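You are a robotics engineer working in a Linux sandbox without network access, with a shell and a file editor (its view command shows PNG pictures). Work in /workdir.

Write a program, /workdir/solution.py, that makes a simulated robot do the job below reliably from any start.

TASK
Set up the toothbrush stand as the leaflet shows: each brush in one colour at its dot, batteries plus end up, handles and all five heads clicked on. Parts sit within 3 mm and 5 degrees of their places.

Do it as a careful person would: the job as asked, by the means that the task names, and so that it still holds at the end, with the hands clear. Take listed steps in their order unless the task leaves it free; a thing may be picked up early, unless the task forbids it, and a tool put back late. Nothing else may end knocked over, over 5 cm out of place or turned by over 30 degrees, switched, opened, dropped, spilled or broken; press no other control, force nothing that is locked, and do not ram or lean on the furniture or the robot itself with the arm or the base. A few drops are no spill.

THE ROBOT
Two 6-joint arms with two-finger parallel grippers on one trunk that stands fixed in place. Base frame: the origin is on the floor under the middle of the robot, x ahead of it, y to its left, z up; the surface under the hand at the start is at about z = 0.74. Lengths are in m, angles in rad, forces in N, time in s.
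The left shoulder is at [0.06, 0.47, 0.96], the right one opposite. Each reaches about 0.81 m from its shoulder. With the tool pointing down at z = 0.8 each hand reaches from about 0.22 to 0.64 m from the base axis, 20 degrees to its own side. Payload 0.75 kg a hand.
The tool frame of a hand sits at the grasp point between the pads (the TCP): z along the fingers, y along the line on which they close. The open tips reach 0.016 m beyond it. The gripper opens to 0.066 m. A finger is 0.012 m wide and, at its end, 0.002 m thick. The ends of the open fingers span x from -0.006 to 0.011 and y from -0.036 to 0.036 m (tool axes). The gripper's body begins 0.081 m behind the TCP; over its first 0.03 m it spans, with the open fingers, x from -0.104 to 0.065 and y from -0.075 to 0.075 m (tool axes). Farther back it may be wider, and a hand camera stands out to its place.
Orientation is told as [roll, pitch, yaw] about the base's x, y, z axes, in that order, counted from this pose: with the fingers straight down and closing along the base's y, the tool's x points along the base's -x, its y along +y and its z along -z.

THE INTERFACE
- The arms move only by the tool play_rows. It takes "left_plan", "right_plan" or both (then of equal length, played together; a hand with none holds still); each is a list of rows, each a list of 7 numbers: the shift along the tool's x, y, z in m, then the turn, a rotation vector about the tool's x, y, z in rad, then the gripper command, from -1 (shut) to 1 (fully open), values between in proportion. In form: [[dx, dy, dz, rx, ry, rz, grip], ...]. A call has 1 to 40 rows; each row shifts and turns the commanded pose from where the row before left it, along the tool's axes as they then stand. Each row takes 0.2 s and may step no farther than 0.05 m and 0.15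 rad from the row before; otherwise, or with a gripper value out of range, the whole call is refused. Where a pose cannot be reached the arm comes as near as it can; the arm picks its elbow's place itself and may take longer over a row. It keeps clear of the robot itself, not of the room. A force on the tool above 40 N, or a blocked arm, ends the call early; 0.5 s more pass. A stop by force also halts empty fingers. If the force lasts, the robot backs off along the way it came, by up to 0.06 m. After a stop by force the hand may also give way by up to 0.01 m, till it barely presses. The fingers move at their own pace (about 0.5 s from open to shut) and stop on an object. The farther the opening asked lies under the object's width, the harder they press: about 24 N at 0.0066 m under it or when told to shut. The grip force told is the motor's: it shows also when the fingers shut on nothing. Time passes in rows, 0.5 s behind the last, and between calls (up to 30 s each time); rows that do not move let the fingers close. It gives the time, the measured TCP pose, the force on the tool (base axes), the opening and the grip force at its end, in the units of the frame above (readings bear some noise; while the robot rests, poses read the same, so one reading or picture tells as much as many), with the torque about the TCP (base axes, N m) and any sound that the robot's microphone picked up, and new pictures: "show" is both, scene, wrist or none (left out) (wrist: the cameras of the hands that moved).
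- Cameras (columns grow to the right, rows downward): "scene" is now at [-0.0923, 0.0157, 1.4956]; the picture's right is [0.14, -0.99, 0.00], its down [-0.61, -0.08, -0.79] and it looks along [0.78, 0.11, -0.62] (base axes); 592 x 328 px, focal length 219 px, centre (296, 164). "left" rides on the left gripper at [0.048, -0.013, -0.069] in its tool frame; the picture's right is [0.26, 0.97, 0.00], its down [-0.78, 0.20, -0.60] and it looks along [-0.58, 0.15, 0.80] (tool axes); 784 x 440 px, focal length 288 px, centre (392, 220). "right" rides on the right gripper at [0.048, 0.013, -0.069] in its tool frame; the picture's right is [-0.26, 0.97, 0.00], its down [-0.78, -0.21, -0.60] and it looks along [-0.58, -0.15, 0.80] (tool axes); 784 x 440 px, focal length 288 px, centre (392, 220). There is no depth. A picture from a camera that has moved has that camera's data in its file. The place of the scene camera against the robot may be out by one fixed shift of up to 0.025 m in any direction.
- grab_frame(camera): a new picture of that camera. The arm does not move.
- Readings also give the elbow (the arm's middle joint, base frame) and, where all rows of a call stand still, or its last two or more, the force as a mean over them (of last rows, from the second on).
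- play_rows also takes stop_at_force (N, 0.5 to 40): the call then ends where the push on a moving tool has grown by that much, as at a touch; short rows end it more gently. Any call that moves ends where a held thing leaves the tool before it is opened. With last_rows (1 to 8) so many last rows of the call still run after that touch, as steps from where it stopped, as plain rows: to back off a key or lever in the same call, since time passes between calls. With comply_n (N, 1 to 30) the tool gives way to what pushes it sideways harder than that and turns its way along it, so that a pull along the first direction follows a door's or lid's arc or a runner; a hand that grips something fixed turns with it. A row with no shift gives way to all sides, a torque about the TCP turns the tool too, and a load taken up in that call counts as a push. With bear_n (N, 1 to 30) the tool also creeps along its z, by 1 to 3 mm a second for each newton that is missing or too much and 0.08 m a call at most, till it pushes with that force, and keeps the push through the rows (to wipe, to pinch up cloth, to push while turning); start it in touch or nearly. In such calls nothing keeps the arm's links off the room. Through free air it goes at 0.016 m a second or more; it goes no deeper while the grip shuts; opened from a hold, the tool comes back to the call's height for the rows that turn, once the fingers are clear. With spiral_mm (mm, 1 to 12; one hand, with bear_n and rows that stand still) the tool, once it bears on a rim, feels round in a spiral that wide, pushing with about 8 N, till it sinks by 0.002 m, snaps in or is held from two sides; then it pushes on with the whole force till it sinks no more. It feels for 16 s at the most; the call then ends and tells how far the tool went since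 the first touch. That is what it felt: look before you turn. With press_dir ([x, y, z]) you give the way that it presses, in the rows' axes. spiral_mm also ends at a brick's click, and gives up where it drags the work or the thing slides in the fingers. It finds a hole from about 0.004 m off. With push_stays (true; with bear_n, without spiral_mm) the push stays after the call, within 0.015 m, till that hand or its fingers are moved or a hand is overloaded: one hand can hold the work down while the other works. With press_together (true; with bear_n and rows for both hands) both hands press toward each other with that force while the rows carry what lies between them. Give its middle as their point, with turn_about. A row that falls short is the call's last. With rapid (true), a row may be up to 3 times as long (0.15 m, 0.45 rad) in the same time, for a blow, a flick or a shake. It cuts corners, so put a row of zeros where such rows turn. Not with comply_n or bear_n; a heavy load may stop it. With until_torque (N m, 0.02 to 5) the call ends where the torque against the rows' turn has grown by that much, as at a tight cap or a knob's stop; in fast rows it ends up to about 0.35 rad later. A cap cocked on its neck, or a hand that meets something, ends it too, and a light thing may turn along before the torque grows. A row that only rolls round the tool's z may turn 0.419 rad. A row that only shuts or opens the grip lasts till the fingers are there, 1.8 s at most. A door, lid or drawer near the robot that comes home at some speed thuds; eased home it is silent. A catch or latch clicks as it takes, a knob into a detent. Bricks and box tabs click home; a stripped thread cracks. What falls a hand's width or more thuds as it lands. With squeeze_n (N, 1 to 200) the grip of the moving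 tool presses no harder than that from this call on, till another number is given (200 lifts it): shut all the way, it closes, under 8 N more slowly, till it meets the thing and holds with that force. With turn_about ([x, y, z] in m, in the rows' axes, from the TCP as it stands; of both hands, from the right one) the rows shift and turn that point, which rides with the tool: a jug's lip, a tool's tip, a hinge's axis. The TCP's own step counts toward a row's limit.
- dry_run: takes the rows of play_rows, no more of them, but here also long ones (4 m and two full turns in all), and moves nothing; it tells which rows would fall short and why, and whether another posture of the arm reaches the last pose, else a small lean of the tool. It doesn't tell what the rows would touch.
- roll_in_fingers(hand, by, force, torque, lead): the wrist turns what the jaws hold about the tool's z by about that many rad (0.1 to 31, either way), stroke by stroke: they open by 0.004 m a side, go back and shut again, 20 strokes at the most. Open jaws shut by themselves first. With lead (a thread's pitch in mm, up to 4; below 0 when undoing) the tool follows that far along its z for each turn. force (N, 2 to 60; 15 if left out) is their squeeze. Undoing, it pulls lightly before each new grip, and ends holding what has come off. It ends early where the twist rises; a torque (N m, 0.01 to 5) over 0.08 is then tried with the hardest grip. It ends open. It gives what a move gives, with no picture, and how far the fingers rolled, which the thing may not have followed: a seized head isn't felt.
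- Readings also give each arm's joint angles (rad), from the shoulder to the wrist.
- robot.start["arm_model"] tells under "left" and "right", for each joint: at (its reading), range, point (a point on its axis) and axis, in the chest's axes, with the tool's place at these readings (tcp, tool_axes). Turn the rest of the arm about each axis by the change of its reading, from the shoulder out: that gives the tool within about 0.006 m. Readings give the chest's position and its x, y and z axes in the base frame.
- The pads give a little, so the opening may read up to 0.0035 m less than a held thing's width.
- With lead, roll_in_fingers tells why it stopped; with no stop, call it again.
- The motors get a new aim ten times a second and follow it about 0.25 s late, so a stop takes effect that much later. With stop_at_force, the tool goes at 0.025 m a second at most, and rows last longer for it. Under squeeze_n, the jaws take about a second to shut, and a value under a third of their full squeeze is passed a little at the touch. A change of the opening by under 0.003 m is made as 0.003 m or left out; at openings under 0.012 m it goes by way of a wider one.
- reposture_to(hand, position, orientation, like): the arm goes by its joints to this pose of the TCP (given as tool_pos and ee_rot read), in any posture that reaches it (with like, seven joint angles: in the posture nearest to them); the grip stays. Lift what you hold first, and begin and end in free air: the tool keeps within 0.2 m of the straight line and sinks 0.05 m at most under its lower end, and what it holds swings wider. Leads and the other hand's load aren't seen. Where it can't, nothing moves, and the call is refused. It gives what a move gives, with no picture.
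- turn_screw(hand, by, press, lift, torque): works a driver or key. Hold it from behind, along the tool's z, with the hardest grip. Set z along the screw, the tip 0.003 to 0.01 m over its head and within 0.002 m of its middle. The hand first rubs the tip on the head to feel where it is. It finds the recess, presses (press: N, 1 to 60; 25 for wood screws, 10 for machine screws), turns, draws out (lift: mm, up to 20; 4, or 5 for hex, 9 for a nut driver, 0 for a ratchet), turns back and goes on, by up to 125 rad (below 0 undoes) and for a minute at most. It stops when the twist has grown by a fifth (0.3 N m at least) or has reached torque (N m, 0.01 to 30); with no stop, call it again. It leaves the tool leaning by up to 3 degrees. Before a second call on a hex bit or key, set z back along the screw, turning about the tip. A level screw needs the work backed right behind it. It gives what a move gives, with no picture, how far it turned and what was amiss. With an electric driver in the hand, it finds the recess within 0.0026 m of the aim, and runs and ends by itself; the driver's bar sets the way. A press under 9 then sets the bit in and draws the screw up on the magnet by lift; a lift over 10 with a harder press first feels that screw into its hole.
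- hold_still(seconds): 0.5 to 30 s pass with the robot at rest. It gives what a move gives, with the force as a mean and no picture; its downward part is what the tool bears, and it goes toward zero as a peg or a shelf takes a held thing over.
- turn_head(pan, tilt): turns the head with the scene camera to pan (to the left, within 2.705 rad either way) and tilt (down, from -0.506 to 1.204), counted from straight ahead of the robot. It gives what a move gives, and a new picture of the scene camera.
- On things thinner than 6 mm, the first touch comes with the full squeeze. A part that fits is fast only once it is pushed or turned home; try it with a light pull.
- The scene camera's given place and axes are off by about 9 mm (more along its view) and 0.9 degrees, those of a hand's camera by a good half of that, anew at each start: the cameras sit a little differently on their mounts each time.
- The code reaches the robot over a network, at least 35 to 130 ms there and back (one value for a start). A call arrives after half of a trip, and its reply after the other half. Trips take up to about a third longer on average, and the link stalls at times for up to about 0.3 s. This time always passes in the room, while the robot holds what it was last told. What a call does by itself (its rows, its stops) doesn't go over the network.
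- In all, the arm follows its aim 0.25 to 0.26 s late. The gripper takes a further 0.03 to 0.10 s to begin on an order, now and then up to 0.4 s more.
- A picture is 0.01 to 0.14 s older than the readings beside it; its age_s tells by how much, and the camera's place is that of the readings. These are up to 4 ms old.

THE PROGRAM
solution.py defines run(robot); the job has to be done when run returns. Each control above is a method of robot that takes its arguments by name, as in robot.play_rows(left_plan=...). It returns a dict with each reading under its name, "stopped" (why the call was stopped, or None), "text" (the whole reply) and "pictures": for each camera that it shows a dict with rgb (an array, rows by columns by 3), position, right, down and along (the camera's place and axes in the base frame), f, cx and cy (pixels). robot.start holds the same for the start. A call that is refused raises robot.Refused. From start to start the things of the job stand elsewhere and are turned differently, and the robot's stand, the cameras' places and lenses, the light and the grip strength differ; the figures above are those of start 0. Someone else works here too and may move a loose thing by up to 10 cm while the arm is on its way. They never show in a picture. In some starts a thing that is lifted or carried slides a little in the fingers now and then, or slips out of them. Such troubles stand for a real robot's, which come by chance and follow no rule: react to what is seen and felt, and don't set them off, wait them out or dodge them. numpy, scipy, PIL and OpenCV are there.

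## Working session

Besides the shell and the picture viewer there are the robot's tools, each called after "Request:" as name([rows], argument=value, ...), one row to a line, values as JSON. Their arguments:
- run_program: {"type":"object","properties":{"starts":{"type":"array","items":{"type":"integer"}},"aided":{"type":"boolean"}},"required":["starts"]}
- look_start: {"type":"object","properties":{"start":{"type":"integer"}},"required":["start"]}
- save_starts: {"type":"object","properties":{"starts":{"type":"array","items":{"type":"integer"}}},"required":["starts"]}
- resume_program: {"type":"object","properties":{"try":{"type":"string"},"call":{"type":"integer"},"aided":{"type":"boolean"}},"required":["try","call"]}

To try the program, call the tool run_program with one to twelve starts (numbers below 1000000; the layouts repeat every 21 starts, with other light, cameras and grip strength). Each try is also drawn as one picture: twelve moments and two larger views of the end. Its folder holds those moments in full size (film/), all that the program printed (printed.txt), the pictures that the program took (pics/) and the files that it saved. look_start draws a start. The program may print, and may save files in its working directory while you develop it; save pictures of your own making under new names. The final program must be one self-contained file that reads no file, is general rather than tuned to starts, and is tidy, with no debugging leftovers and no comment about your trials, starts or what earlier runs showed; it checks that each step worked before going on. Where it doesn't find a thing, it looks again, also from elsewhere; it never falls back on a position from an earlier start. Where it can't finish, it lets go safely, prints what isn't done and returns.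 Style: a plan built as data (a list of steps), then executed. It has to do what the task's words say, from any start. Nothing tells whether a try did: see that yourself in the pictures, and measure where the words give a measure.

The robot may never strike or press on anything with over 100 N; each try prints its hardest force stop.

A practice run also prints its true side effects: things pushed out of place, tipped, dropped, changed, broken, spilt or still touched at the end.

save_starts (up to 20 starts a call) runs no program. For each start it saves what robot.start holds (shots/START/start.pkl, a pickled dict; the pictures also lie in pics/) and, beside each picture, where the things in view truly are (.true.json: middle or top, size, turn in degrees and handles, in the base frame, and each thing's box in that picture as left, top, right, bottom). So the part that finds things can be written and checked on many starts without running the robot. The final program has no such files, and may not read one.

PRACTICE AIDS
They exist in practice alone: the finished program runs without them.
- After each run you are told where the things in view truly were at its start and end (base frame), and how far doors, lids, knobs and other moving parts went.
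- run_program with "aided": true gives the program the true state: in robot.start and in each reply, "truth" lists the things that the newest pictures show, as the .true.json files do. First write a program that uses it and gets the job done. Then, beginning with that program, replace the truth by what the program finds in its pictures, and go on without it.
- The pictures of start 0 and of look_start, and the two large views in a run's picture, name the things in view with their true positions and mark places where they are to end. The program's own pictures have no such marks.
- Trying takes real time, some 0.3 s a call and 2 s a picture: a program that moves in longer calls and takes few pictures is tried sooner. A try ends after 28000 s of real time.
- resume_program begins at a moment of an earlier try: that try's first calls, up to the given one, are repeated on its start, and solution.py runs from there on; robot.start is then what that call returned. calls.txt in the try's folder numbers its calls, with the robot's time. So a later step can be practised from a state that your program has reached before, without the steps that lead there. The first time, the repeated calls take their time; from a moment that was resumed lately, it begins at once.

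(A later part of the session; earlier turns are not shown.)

View /workdir/view/a.png

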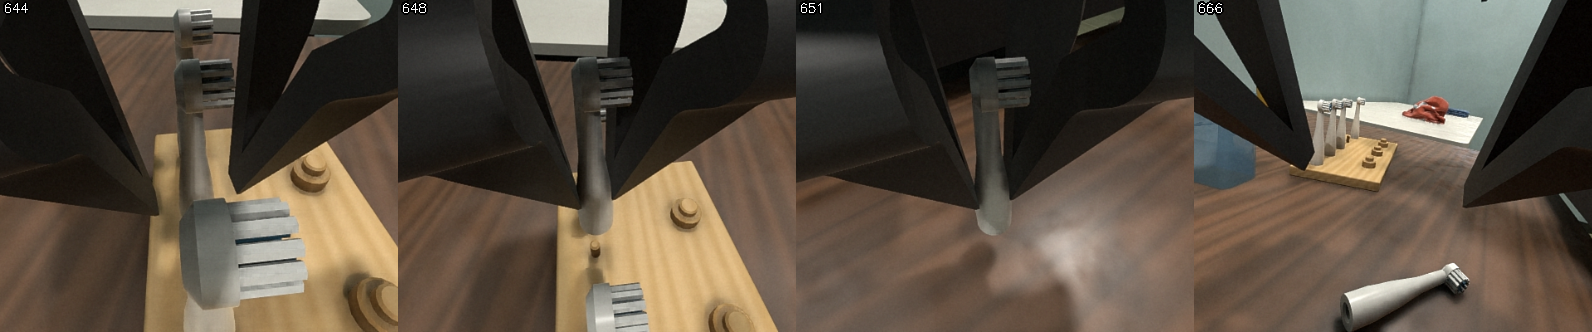

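```bash
cd /workdir; wc -l src/*; cat src/10_geometry.py src/20_shapes.py
```

```text
   110 src/10_geometry.py
   184 src/20_shapes.py
   114 src/30_arm.py
   320 src/40_vision.py
   301 src/50_hand.py
   125 src/60_world.py
   359 src/65_eyes.py
   138 src/70_grasps.py
    46 src/75_plan.py
   148 src/78_slide.py
   392 src/80_work.py
   201 src/90_job.py
  2438 total
"""Sets up the toothbrush stand as its leaflet shows.

The hand cameras find every thing by fitting its known shape to the pictures.
Views of the stand calibrate both arms.  The stand is slid to where both arms
reach all of it, and the parts are then put on in the order of the leaflet,
each one steered by camera, pushed home and checked.

Lengths are in metres and angles in radians, except in the shape tables (mm).
A pose is a 4 x 4 matrix.
"""
import copy
import itertools
from dataclasses import dataclass, field, replace

import cv2
import numpy as np
from scipy.spatial.distance import cdist
from scipy.spatial.transform import Rotation

# ---------------------------------------------------------------- geometry

MM = 0.001
DEG = np.pi / 180
TABLE = 0.74
X, Y, Z = np.eye(3)


class Trouble(Exception):
    """A step did not work out."""


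class DeadEnd(Trouble):
    """A step cannot work out, however often it is tried."""


def turn(vector):
    """Rotation matrix of a rotation vector."""
    return cv2.Rodrigues(np.asarray(vector, float))[0]


def turn_vector(matrix):
    return Rotation.from_matrix(matrix).as_rotvec()


def frame(position=(0, 0, 0), rotation=np.eye(3)):
    pose = np.eye(4)
    pose[:3, :3], pose[:3, 3] = rotation, position
    return pose


def level(x, y, z, yaw=0.0):
    """An upright pose."""
    return frame((x, y, z), turn(Z * yaw))


def yaw_of(pose):
    return np.arctan2(pose[1, 0], pose[0, 0])


def wrap(angle, period=2 * np.pi):
    return (angle + period / 2) % period - period / 2


def invert(pose):
    return frame(-pose[:3, 3] @ pose[:3, :3], pose[:3, :3].T)


def carry(pose, points):
    """Points of a frame, told in its parent frame."""
    return points @ pose[:3, :3].T + pose[:3, 3]


def localise(pose, points):
    """Points of the parent frame, told in the frame."""
    return (points - pose[:3, 3]) @ pose[:3, :3]


def shifted(pose, shift):
    moved = pose.copy()
    moved[..., :3, 3] += shift
    return moved


def nudged(pose, step):
    """The pose shifted by step[:3] and turned about its origin by step[3:]."""
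    return frame(pose[:3, 3] + step[:3], turn(step[3:]) @ pose[:3, :3])


def step_between(start, end):
    """The step that nudges one pose into another."""
    return np.r_[end[:3, 3] - start[:3, 3],
                 turn_vector(end[:3, :3] @ start[:3, :3].T)]


def length(vectors):
    return np.linalg.norm(vectors, axis=-1)


def unit(vectors):
    return vectors / (length(vectors)[..., None] + 1e-12)


def angle_between(a, b):
    return np.arccos(np.clip(unit(a) @ unit(b), -1, 1))


def ramp(value, low, high):
    """0 at low, 1 at high, straight in between."""
    return np.clip((value - low) / (high - low), 0, 1)


# ------------------------------------------------------------------ shapes

class Loft:
    """A solid given by rounded-rectangle sections along its z axis.

    A section is (z, radius, colour) or (z, (half x, half y, corner), colour),
    in mm; the colour is that of the surface from there to the next section.
    """

    def __init__(self, sections, place=np.eye(4), centres=((0, 0),)):
        self.place = place
        self.centres = np.pad(np.resize(centres, (len(sections), 2)) * MM,
                              ((1, 1), (0, 0)), "edge")
        self.flat = sections[0][0] == sections[-1][0]
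        sections = [(sections[0][0], 0, sections[0][2]), *sections,
                    (sections[-1][0], 0, None)]
        self.z = np.array([s[0] for s in sections]) * MM
        self.size = np.array([np.ones(3) * s[1] for s in sections]) * MM
        self.colours = [s[2] for s in sections[:-1]]
        straight = self.size[:, :2] - self.size[:, 2:]
        angles, corners = [], []
        signs = np.array([(1, -1), (1, 1), (-1, 1), (-1, -1), (1, -1)])
        for side in range(4):
            count = int(straight[:, 1 - side % 2].max() / (2 * MM))
            for share in (np.arange(count) + 0.5) / max(count, 1):
                angles.append(side * np.pi / 2)
                corners.append(signs[side] + share * (signs[side + 1] - signs[side]))
            for share in np.linspace(0, 1, 13)[:None if straight.any() else -1]:
                angles.append((side + share) * np.pi / 2)
                corners.append(signs[side + 1])
        out = np.c_[np.cos(angles), np.sin(angles)]
        rings = self.centres[:, None] + straight[:, None] * corners + self.size[:, None, 2:] * out
        self.rings = np.dstack([rings, self.z[:, None] + 0 * rings[..., 0]])
        self.along = np.c_[-out[:, 1], out[:, 0], 0 * out[:, 0]]
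        self.rise = np.diff(self.rings, axis=0)
        self.normals = unit(np.cross(self.along, self.rise))

    def distance(self, points):
        """Distance to the solid (below zero inside), from points of its owner."""
        points = localise(self.place, points)
        z = self.z[1:-1] + 1e-7 * np.arange(len(self.z) - 2)
        half_x, half_y, corner, x, y = (np.interp(points[..., 2], z, column)
                                        for column in np.c_[self.size, self.centres][1:-1].T)
        dx = np.abs(points[..., 0] - x) - half_x + corner
        dy = np.abs(points[..., 1] - y) - half_y + corner
        side = (np.hypot(np.maximum(dx, 0), np.maximum(dy, 0))
                + np.minimum(np.maximum(dx, dy), 0) - corner)
        end = np.maximum(z[0] - points[..., 2], points[..., 2] - z[-1])
        return (np.hypot(np.maximum(side, 0), np.maximum(end, 0))
                + np.minimum(np.maximum(side, end), 0))

    def outline(self, eye, spacing):
        """Edges seen from the eye, as (colour, points, tangents, inward)."""
        eye = localise(self.place, eye)
        facing = (self.normals * (eye - self.rings[:-1])).sum(-1)
        front = facing > 0
        edges = []
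        for k, colour in enumerate(self.colours):
            if self.z[k + 1] - self.z[k] > 2 * MM:
                for i in np.flatnonzero(front[k] != np.roll(front[k], 1)):
                    share = facing[k, i] / (facing[k, i] - facing[k, i - 1])
                    foot, rise, normal = (a[k, i] + share * (a[k, i - 1] - a[k, i])
                                          for a in (self.rings, self.rise, self.normals))
                    count = max(1, int(length(rise) / spacing))
                    points = foot + (np.arange(count)[:, None] + 0.5) / count * rise
                    edges.append((colour, points, rise + 0 * points, -normal + 0 * points))
            if k:
                ring = self.rings[k]
                run = np.cumsum(length(ring - np.roll(ring, 1, axis=0))) // spacing
                picked = run != np.roll(run, 1)
                below, above = self.colours[k - 1], colour
                convex = (self.rise[k] * self.normals[k - 1]).sum(-1) < -1e-6
                seam = front[k - 1] & front[k] & (below != above)
                lower = front[k - 1] & ~front[k] & convex
                upper = ~front[k - 1] & front[k] & (convex | self.flat)
                if above in PLAIN:
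                    lower = lower | seam
                else:
                    upper = upper | seam
                edges.append((below, *(a[lower & picked] for a in
                                       (ring, self.along, -self.rise[k - 1]))))
                edges.append((above, *(a[upper & picked] for a in
                                       (ring, self.along, self.rise[k]))))
        rotation = self.place[:3, :3].T
        return [(colour, carry(self.place, points), along @ rotation, inward @ rotation)
                for colour, points, along, inward in edges if colour and len(points)]


class Shape:
    """The lofts of one thing; flat ones are marks on its surface."""

    def __init__(self, *lofts):
        self.lofts = lofts
        self.solids = [loft for loft in lofts if not loft.flat]
        self.skin = np.vstack([carry(loft.place, loft.rings[1:-1].reshape(-1, 3))
                               for loft in self.solids])
        self.low, self.high = self.skin.min(0), self.skin.max(0)
        self.middle = (self.low + self.high) / 2
        self.radius = length(self.skin - self.middle).max()
        self.height = self.high[2]

    def distance(self, points):
        return np.min([loft.distance(points) for loft in self.solids], axis=0)


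def mark(size, colour, x, y, z, rotation=np.eye(3)):
    return Loft([(0, size, colour)], frame(np.array([x, y, z]) * MM, rotation))


PLAIN = ("white", "steel", "black", "shade")
FRONT = turn(X * np.pi / 2)
COLOURS = ("blue", "pink", "green")
STAND_TOP = 27
SOCKET_X = {"tube": -157.5, "blue": -100, "pink": -45, "green": 10, "hood": 71.5, "cup": 146}
PEG_Y = 15
HANDLE_HOLES = [level(x * MM, 57.5 * MM, 6 * MM) for x in (-56, 0, 56)]
HEAD_PEGS = [level(x * MM, 28 * MM, 12 * MM) for x in (-80, -40, 0, 40, 80)]
RING_POSTS = [level(x * MM, -28 * MM, 20 * MM) for x in (-56, 0, 56)]

STAND = Shape(
    Loft([(0, (190, 42.5, 14), "side"), (STAND_TOP, (190, 42.5, 14), "white")]),
    *[mark(5.25, colour, SOCKET_X[colour], -29, STAND_TOP) for colour in COLOURS])
HANDLE_BOARD = Shape(Loft([(0, (85, 87.5, 8), "shade"), (18, (85, 87.5, 8), "wood")]))
PEG_BOARD = Shape(Loft([(0, (100, 50, 4), "shade"), (12, (100, 50, 4), "wood")]))
LEAFLET = Shape(Loft([(0, (215, 5, 1), "white"), (280, (215, 25, 1), "white")],
                     centres=[(0, 3), (0, 100)]))
BATTERY = Shape(Loft([(0, 7.15, "black"), (36, 7.15, "red"), (49, 7.15, "steel")]))
HEAD = Shape(
    Loft([(0, 7.25, "white"), (10, 7.25, "white"), (55, 3.5, "white"), (60, 3.5, "white")]),
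    Loft([(-2.5, 6.5, "white"), (3, 6.5, "white"), (3, 5.7, "white"), (10.5, 5.7, "shade")],
         frame(Z * 65.5 * MM, FRONT)))
HOOD = Shape(Loft([(0, (19.8, 32.8, 9), "clear"), (83, (19.8, 32.8, 9), "clear"),
                   (84.7, (17.8, 30.8, 7), "clear")]))
TUBE = Shape(Loft([(0, 14, "white"), (21, 14, "red"), (122, (21, 1, 1), "red")]))
CUP = Shape(Loft([(0, 25, "yellow"), (82, 28.75, "yellow")]))


def case_shape(colour):
    return Shape(Loft([(0, 13, colour), (36, 13, colour), (36, 10.25, colour),
                       (44, 10.25, colour)]))


def handle_shape(colour):
    return Shape(Loft([(0, 13.2, colour), (28, 13.2, "white"), (45, 13.2, "white"),
                       (82, 11.3, "white"), (82, 5.8, "white"), (89, 5.8, "white"),
                       (89, 3, "steel"), (108, 3, "steel")]),
                 mark((5.5, 7.5, 5.5), colour, 0, -13.6, 48, FRONT))


def ring_shape(colour):
    return Shape(Loft([(0, 10.8, colour), (8, 10.8, colour)]))


@dataclass(eq=False)
class Thing:
    """A thing on the map; one that rides on a board or the stand has a seat on it."""
    name: str
    kind: str
    shape: Shape
    colour: str
    pose: np.ndarray = None
    carrier: "Thing" = None
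    seat: np.ndarray = None

    def at(self, pose):
        """The same thing in another pose."""
        return replace(self, pose=pose)

    @property
    def seated(self):
        return self.carrier is not None and self.carrier.kind == "stand"

    @property
    def upright(self):
        return self.pose[2, 2] > np.cos(12 * DEG)

    @property
    def middle(self):
        return carry(self.pose, self.shape.middle)

    def distance(self, points):
        return self.shape.distance(localise(self.pose, points))
```

```bash
cd /workdir; cat src/30_arm.py src/40_vision.py
```

```text
# -------------------------------------------------------------- kinematics

UPPER_ARM = np.array([0.05955, 0, 0.3])
FOREARM = 0.3
HAND_LENGTH = 0.1998
POINTING_DOWN = np.diag([-1.0, 1.0, -1.0])
JOINT_RANGE = np.array([[-2.1, -1.78, 0.37, -2.3, 0.12, -3.03], [2.1, 1.215, 2.98, 2.3, 2.18, 3.03]])
TRUNK_FRONT, TRUNK_TOP = 0.24, 0.85
JOINT_RESERVE = np.array([0.08, -0.02, 0.08, 0.08, 0.08, 0.08])


def tool_pose(position, azimuth, tilt):
    """The tool with level jaws, leaning by tilt so that it points out along azimuth."""
    return frame(position, turn(Z * azimuth) @ turn(Y * -tilt) @ POINTING_DOWN)


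class Arm:
    """Joints: waist, shoulder, elbow, forearm roll, wrist pitch, wrist roll."""

    def __init__(self, side):
        self.sign = 1 if side == "left" else -1
        self.shoulder = np.array([0.06, 0.47 * self.sign, 0.96])
        self.sense = np.array([-1, 1, 1, -1, 1, -1]) if side == "left" else np.ones(6)
        self.offsets = np.zeros(6)

    def chain(self, joints):
        """The tool's pose, and a point and the axis of each joint."""
        rotation, point, points, axes = np.eye(3), self.shoulder, [], []
        links = (0 * Z, UPPER_ARM, FOREARM * Z, 0 * Z, 0 * Z, HAND_LENGTH * Z)
        for angle, axis, link in zip(joints, (Z, Y, Y, Z, Y, Z), links):
            points.append(point)
            axes.append(rotation @ axis)
            rotation = rotation @ turn(axis * angle)
            point = point + rotation @ link
        return frame(point, rotation), np.array(points), np.array(axes)

    def tool(self, joints):
        return self.chain(joints)[0]

    def jacobian(self, joints):
        tool, points, axes = self.chain(joints)
        return np.vstack([np.cross(axes, tool[:3, 3] - points).T, axes.T])

    def joints(self, tools):
        """Elbow-up joint angles for one tool pose or many."""
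        wrist = tools[..., :3, 3] - HAND_LENGTH * tools[..., :3, 2] - self.shoulder
        upper, lean = length(UPPER_ARM), np.arctan2(UPPER_ARM[0], UPPER_ARM[2])
        bend = np.arccos(np.clip((length(wrist) ** 2 - upper ** 2 - FOREARM ** 2)
                                 / (2 * upper * FOREARM), -1, 1))
        waist = np.arctan2(wrist[..., 1], wrist[..., 0])
        shoulder = (np.arctan2(length(wrist[..., :2]), wrist[..., 2]) - lean
                    - np.arctan2(FOREARM * np.sin(bend), upper + FOREARM * np.cos(bend)))
        elbow = bend + lean
        forearm = Rotation.from_euler("ZY", np.stack([waist, shoulder + elbow], -1))
        rest = np.swapaxes(forearm.as_matrix(), -1, -2) @ tools[..., :3, :3]
        return np.stack([waist, shoulder, elbow,
                         np.arctan2(rest[..., 1, 2], rest[..., 0, 2]),
                         np.arccos(np.clip(rest[..., 2, 2], -1, 1)),
                         np.arctan2(rest[..., 2, 1], -rest[..., 2, 0])], -1)

    def leeway(self, tools):
        """How far these poses are from the joints' limits (rad) and from the trunk (dm)."""
        joints, (low, high) = self.joints(tools) - self.offsets, JOINT_RANGE
        palm = tools[..., 0, 3] - 0.08 * tools[..., 0, 2]
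        trunk = 10 * np.maximum(palm - TRUNK_FRONT, tools[..., 2, 3] - TRUNK_TOP)
        return np.minimum((np.minimum(joints - low, high - joints) - JOINT_RESERVE).min(-1), trunk)


# Finger sections in the tool frame, mm: z, lowest and highest x, and how far
# its inner and outer face lie beyond half the opening.
FINGER = np.array([(15.7, -1.3, 8.8, 0, 1.8), (8, -4, 10.3, 0.7, 5.2), (0, -6.8, 11.9, 1.5, 8.7),
                   (-9, -10, 13.7, 2.3, 12.6), (-18, -13.1, 15.5, 3.2, 16.5),
                   (-32, -20, 19, 4.5, 22), (-44, -25, 26, 6, 25), (-56, -30, 32, 8, 27),
                   (-72, -22, 22, 9, 27)]) * MM
# Balls that fill the gripper's body, mm: xs, ys, zs, radius.
BODY = [((-16, 0, 16), np.linspace(-64, 64, 11), (-91,), 13),
        ((36, 52), (-16, 0, 16), (-84,), 14),
        ((-24, 0), (-16, 16), (-120,), 20),
        ((-50, -75), (-12, 12), (-128,), 16),
        ((-100,), (-12, 12), (-118,), 18),
        ((0,), (0,), (-155, -185, -210), 32)]
FULL_OPEN = 0.066


def finger_points(opening, side):
    """Corners of one finger's sections in the tool frame."""
    return np.array([(x, side * (opening / 2 + y), z) for z, *spans in FINGER
                     for x in spans[:2] for y in spans[2:]])


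def fingertips(opening):
    """The straight-edged ends of both fingers as a shape in the tool frame."""
    ends, lofts = FINGER[[4, 0]] / MM, []
    for side in (-1, 1):
        lofts.append(Loft(
            [(z, ((high - low) / 2, (outer - inner) / 2, 0.1), "finger")
             for z, low, high, inner, outer in ends],
            centres=[((low + high) / 2, side * (opening / MM + inner + outer) / 2)
                     for z, low, high, inner, outer in ends]))
        lofts[-1].colours[0] = None
    return Shape(*lofts)


def gripper_balls(opening):
    """Rows of (x, y, z, radius) that stand for the gripper."""
    balls = [(x, side * (opening / 2 + y), z, 0) for z, low, high, inner, outer in FINGER
             for x in np.linspace(low, high, 2 + int((high - low) / 0.014))
             for y in np.linspace(inner, outer, 2 + int((outer - inner) / 0.014))
             for side in (-1, 1)]
    balls += [np.array([*centre, radius]) * MM for *spans, radius in BODY
              for centre in itertools.product(*spans)]
    return np.array(balls)


# ------------------------------------------------------------------ vision

CLIPPED = 250
EDGE_SPACING = 4
# Colour: hue from, hue to (degrees), then ramps for saturation up, saturation
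# down, brightness up and brightness down; brightness is 1 for the lit stand.
ANY = (-2, -1)
NEVER = (9, 8)
PALETTE = {
    "red": (-3, 17, (0.19, 0.27), NEVER, (0.08, 0.14), NEVER),
    "pink": (-62, -3, (0.06, 0.10), NEVER, (0.08, 0.14), NEVER),
    "green": (92, 165, (0.08, 0.13), NEVER, (0.06, 0.12), NEVER),
    "blue": (195, 232, (0.13, 0.19), NEVER, (0.06, 0.12), NEVER),
    "yellow": (34, 58, (0.22, 0.28), NEVER, (0.08, 0.14), NEVER),
    "wood": (28, 52, (0.07, 0.11), (0.29, 0.24), (0.30, 0.45), NEVER),
    "table": (8, 29, (0.03, 0.06), (0.3, 0.25), (0.05, 0.1), (0.95, 0.8)),
    "clear": (175, 245, (0.01, 0.035), (0.22, 0.17), (0.15, 0.25), NEVER),
    "white": (-360, 360, ANY, (0.11, 0.06), (0.25, 0.45), NEVER),
    "side": (-360, 360, ANY, (0.11, 0.06), (0.25, 0.45), NEVER),
    "steel": (-360, 360, ANY, (0.13, 0.07), (0.08, 0.2), NEVER),
    "black": (-360, 360, ANY, (0.14, 0.08), ANY, (0.36, 0.22)),
    "finger": (-360, 360, ANY, NEVER, ANY, (0.5, 0.25)),
    "shade": (-360, 360, ANY, NEVER, ANY, NEVER),
}


def likeness(rgb, colour, lenient=False):
    """How much, from 0 to 1, white-balanced pixels look like a colour.

    A lenient rating allows for glare, shade and light thrown back by other things.
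    """
    low, high, *ramps = PALETTE[colour]
    if lenient:
        ramps = np.array(ramps) * [[0.5], [1.4], [0.5], [1.5]]
    red, green, blue = np.moveaxis(rgb, -1, 0)
    total = red + green + blue + 0.08
    warm, yellow = (red - (green + blue) / 2) / total, 0.866 * (green - blue) / total
    hue = (np.degrees(np.arctan2(yellow, warm)) + 80) % 360 - 80
    saturation, brightness = np.hypot(warm, yellow), rgb.max(-1)
    score = ramp(np.minimum(hue - low, high - hue), -3, 3)
    for value, ends in zip((saturation, saturation, brightness, brightness), ramps):
        score = score * ramp(value, *ends)
    return score.astype(np.float32)


class View:
    """A picture with the pose of its camera."""

    def __init__(self, picture, pose, white):
        self.picture, self.raw = picture, picture["rgb"]
        rgb = (self.raw / white).astype(np.float32)
        self.rgb = np.where(self.raw < CLIPPED, rgb, rgb.max(-1, keepdims=True))
        self.focal = picture["f"]
        self.centre = np.array([picture["cx"], picture["cy"]]) - 0.5
        self.pose = pose
        self.free = np.zeros(self.raw.shape[:2], np.uint8)
        self.free[2:-2, 2:-2] = 1
        self.maps = {}

    @property
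    def eye(self):
        return self.pose[:3, 3]

    def pixels(self, points):
        local = localise(self.pose, points)
        return local[..., :2] / np.maximum(local[..., 2:], 0.002) * self.focal + self.centre

    def on_plane(self, pixels, z):
        """Where the rays through these pixels come down to a height."""
        flat = (np.asarray(pixels) - self.centre) / self.focal
        rays = np.concatenate([flat, 1 + 0 * flat[..., :1]], -1) @ self.pose[:3, :3].T
        return self.eye + rays * (z - self.eye[2]) / np.minimum(rays[..., 2:], -1e-3)

    def map(self, colour):
        if colour not in self.maps:
            self.maps[colour] = likeness(cv2.GaussianBlur(self.rgb, (0, 0), 0.7), colour)
        return self.maps[colour]

    def shows(self, points):
        return sample(self.free, self.pixels(points)) > 0

    def hull(self, points, canvas=None):
        """Paints the convex outline of some points."""
        canvas = np.zeros_like(self.free) if canvas is None else canvas
        corners = np.clip(self.pixels(points), -2e4, 2e4) * 8
        return cv2.fillConvexPoly(canvas, cv2.convexHull(corners.astype(np.int32)), 1, shift=3)

    def hide_fingers(self, tool, opening):
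        fingers = np.zeros_like(self.free)
        for side in (-1, 1):
            corners = carry(tool, finger_points(opening, side))
            for first in range(0, len(corners) - 4, 4):
                self.hull(corners[first:first + 8], fingers)
        dark = cv2.morphologyEx((self.map("black") > 0.5).astype(np.uint8),
                                cv2.MORPH_OPEN, disc(2))
        fingers = cv2.erode(fingers, disc(5)) | (cv2.dilate(fingers, disc(5)) & dark)
        self.free &= 1 - cv2.dilate(fingers, disc(2))


def disc(radius):
    return cv2.getStructuringElement(cv2.MORPH_ELLIPSE, (2 * radius + 1,) * 2)


def sample(image, pixels):
    """The image's values at any pixel positions; zero outside it."""
    count = pixels.size // 2
    grid = np.zeros((count // 256 + 1, 256, 2), np.float32)
    grid.reshape(-1, 2)[:count] = np.clip(pixels, -9, 9999).reshape(-1, 2)
    values = cv2.remap(image, grid, None, cv2.INTER_LINEAR).reshape(-1, *image.shape[2:])
    return values[:count].reshape(pixels.shape[:-1] + image.shape[2:])


def hidden(points, eye, things):
    """Which points lie behind or inside one of the things."""
    blocked = np.zeros(len(points), bool)
    rays, reach = unit(eye - points), length(eye - points)
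    for thing in things:
        along = ((thing.middle - points) * rays).sum(1)
        miss = length(points + rays * along[:, None] - thing.middle)
        live = np.flatnonzero((miss < thing.shape.radius) & ~blocked)
        run = np.maximum(along[live] - thing.shape.radius, 1.2 * MM)
        end = np.minimum(along + thing.shape.radius, reach)
        while len(live):
            gap = thing.distance(points[live] + rays[live] * run[:, None])
            blocked[live[(gap < -0.3 * MM) & (run < end[live])]] = True
            run = run + np.clip(0.7 * gap, 1.5 * MM, 20 * MM)
            going = ~blocked[live] & (run < end[live])
            live, run = live[going], run[going]
    return blocked


class Outline:
    """The visible edge points of a thing in a view, kept in its own or another frame."""

    def __init__(self, view, thing, others=(), relative=np.eye(4)):
        self.view = view
        eye = localise(thing.pose, view.eye)
        spacing = EDGE_SPACING * length(view.eye - thing.middle) / view.focal
        edges = [edge for loft in thing.shape.lofts for edge in loft.outline(eye, spacing)]
        colours = np.concatenate([[edge[0]] * len(edge[1]) for edge in edges] or [[]])
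        points, along, inward = (np.vstack([edge[i] for edge in edges] or [np.zeros((0, 3))])
                                 for i in (1, 2, 3))
        world = carry(thing.pose, points)
        seen = view.shows(world)
        seen[seen] = ~hidden(world[seen], view.eye, [thing, *others])
        self.share = seen.sum() / max(len(seen), 1)
        self.colours, self.points = colours[seen], carry(relative, points[seen])
        self.along, self.inward = (unit(way[seen]) @ relative[:3, :3].T for way in (along, inward))

    def search(self, pose, reach, credit):
        """Looks across each edge, reach pixels either way, for the true edge.

        Credit is what a sharp edge counts for even where its colour is wrong.
        """
        view = self.view
        pixels = view.pixels(carry(pose, self.points))
        along, inward = (view.pixels(carry(pose, self.points + 0.1 * MM * way)) - pixels
                         for way in (self.along, self.inward))
        along = unit(along)
        out = np.c_[-along[:, 1], along[:, 0]]
        self.out = out = out * -np.sign((out * inward).sum(1))[:, None]
        stride = 0.5 if reach < 8 else 1.0
        offsets = stride * np.arange(-int(reach / stride) - 6, int(reach / stride) + 7)
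        line = pixels[:, None] + offsets[:, None] * out[:, None]
        rgb = sum(sample(view.rgb, line + k * along[:, None]) for k in (-1, 0, 1)) / 3
        like = np.zeros(rgb.shape[:2])
        for colour in set(self.colours):
            rows = self.colours == colour
            like[rows] = 0.4 * likeness(rgb[rows], colour) + 0.6 * likeness(rgb[rows], colour, True)

        def moved(values, by):
            return values[:, 6 + by:values.shape[1] - 6 + by]

        inside, outside = (sum(moved(like, way * k) for k in (3, 4, 5)) / 3 for way in (-1, 1))
        change = length(moved(rgb, 1) - moved(rgb, -1)) / (length(moved(rgb, 0)) + 0.2)
        free = sample(view.free, line)
        score = (np.sqrt(change) * np.maximum(inside * (1 - 0.6 * outside), credit)
                 * moved(free, -2) * moved(free, 2))
        near = np.exp(-0.5 * (offsets[6:-6] / reach) ** 2)
        best, rows = np.argmax(score * near, axis=1), np.arange(len(pixels))
        window = rgb[rows[:, None], best[:, None] + 6 + np.arange(-4, 5)]
        contrast = unit(window[:, -1] + window[:, -2] - window[:, 0] - window[:, 1])
        slope = np.maximum((np.diff(window, axis=1) * contrast[:, None]).sum(-1), 0) ** 2
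        middle = slope @ np.arange(-3.5, 4) / (slope.sum(1) + 1e-12)
        self.found = pixels + (offsets[best + 6] + stride * middle)[:, None] * out
        rivals = np.where(out @ out.T > 0.7, cdist(self.found, pixels), np.inf)
        own = length(self.found - pixels) < rivals.min(1, initial=np.inf) + 1
        self.weight = ramp(score[rows, best], 0.06, 0.25) * own

    def misfit(self, pose):
        """Pixels from the model's edges to the found ones, and their slope by a nudge."""
        world = carry(pose, self.points)
        local = localise(self.view.pose, world)
        depth = np.maximum(local[:, 2:], 0.002)
        slope = np.c_[self.out, -(self.out * local[:, :2] / depth).sum(1)]
        slope = slope * self.view.focal / depth @ self.view.pose[:3, :3].T
        return (((self.found - self.view.pixels(world)) * self.out).sum(1),
                np.c_[slope, np.cross(world - pose[:3, 3], slope)])


@dataclass
class Fit:
    pose: np.ndarray
    information: np.ndarray
    match: float
    count: int
    share: float
    outlines: list = field(repr=False)
    agreed: np.ndarray = field(repr=False)

    def agreeing(self, colours):
        """The share of the edges of these colours that the pictures bear out."""
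        chosen = np.concatenate([np.isin(outline.colours, colours) for outline in self.outlines])
        return self.agreed[chosen].sum() / max(chosen.sum(), 8)

    def merit(self, thing):
        return np.sqrt(self.match * self.agreeing([thing.colour]))


def doubt(shift, tilt, pose=np.eye(4)):
    """Information matrix for spreads (mm, degrees) along a pose's axes."""
    axes = np.kron(np.eye(2), pose[:3, :3])
    spread = np.r_[np.ones(3) * shift * MM, np.ones(3) * tilt * DEG]
    return axes @ np.diag(spread ** -2.0) @ axes.T


def fit(thing, views, prior, reach, others=(), guess=None, riders=(), credit=0):
    """Fits the edges of a thing and its riders to the views, within a prior about its pose."""
    trial = thing.at(thing.pose if guess is None else guess)
    others = [other for other in others if other not in riders and (
        other.shape is not thing.shape or length(other.middle - thing.middle) > 8 * MM)]
    places = [np.eye(4), *(invert(thing.pose) @ rider.pose for rider in riders)]
    reaches = [reach * 0.6 ** k for k in range(9) if reach * 0.6 ** k > 3] + [3, 2.5]
    for number, reach in enumerate(reaches):
        if number in (0, 2, len(reaches) - 1):
            group = [one.at(trial.pose @ place) for one, place in zip([thing, *riders], places)]
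            outlines = [Outline(view, one, [*others, *(two for two in group if two is not one)], place)
                        for view in views for one, place in zip(group, places)]
        for outline in outlines:
            outline.search(trial.pose, reach, credit)
        weight = np.concatenate([outline.weight for outline in outlines])
        scale = max(0.6, reach / 4)
        for _ in range(3):
            errors, slopes = (np.concatenate(parts) for parts in
                              zip(*(outline.misfit(trial.pose) for outline in outlines)))
            trust = weight / (1 + (errors / scale) ** 2) / (1.5 * scale) ** 2
            information = slopes.T @ (slopes * trust[:, None])
            pull = slopes.T @ (trust * errors) + prior @ step_between(trial.pose, thing.pose)
            trial.pose = nudged(trial.pose, np.linalg.solve(information + prior, pull))
    agreed = weight * (np.abs(errors) < 1.3)
    return Fit(trial.pose, information, agreed.sum() / max(len(agreed), 1), len(agreed),
               max(outline.share for outline in outlines), outlines, agreed)


def track(thing, view, prior, guesses, others=(), riders=()):
    """The best of several fits to one view of a thing that is known to be about there."""
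    def worth(found):
        step = step_between(thing.pose, found.pose)
        return found.match + 0.3 * found.agreeing(COLOURS) - 0.01 * step @ prior @ step

    return max((fit(thing, [view], prior, reach, others, guess, riders, 0.3 * (reach < 7))
                for guess, reach in guesses), key=worth)


def evidence(views, colour, points):
    """From -1 (something else) over 0 (unseen) to 1 (that colour) for each point."""
    total, seen = 0, 0
    for view in views:
        pixels = view.pixels(points)
        weight = sample(view.free, pixels) * (0.35 / length(points - view.eye)) ** 2
        total, seen = total + weight * (2 * sample(view.map(colour), pixels) - 1), seen + weight
    return ((total - 0.05) / (seen + 0.1)).astype(np.float32)


class Ground:
    """A map of the table seen from above."""

    def __init__(self, xs, ys, cell):
        self.cell = cell
        self.xy = np.stack(np.meshgrid(np.arange(*xs, cell), np.arange(*ys, cell),
                                       indexing="ij"), -1)

    def at(self, z):
        return np.dstack([self.xy, z + 0 * self.xy[..., 0]])

    def evidence(self, views, colour, z):
        return evidence(views, colour, self.at(z))

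    def best_place(self, layers, yaws, span):
        """The (score, x, y, yaw) at which patterns best match their evidence.

        A layer is an evidence map and a function giving weights at local points.
        """
        half = int(span / self.cell)
        steps = np.arange(-half, half + 1) * self.cell
        grid = np.stack(np.meshgrid(steps, steps, [0], indexing="ij"), -1)[:, :, 0]
        best = (-np.inf,)
        for yaw in yaws:
            local, score = grid @ turn(Z * yaw), 0
            for signs, pattern in layers:
                weights = pattern(local).astype(np.float32)
                score = score + cv2.filter2D(signs, -1, weights / np.abs(weights).sum(),
                                             borderType=cv2.BORDER_CONSTANT) / len(layers)
            cell = np.unravel_index(score.argmax(), score.shape)
            best = max(best, (score[cell], *self.xy[cell], yaw))
        return best


def slab_pattern(shape, rim=0.02):
    """Weights for a slab's top: for its colour within, against it all round."""
    def pattern(points):
        gap = shape.distance(points + Z * shape.height)
        return 1.0 * (gap <= 0) - (gap > 4 * MM) * (gap < rim)
    return pattern


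def spot_pattern(x, y, radius):
    return lambda points: 1.0 * (length(points - [x, y, 0]) < radius)
```

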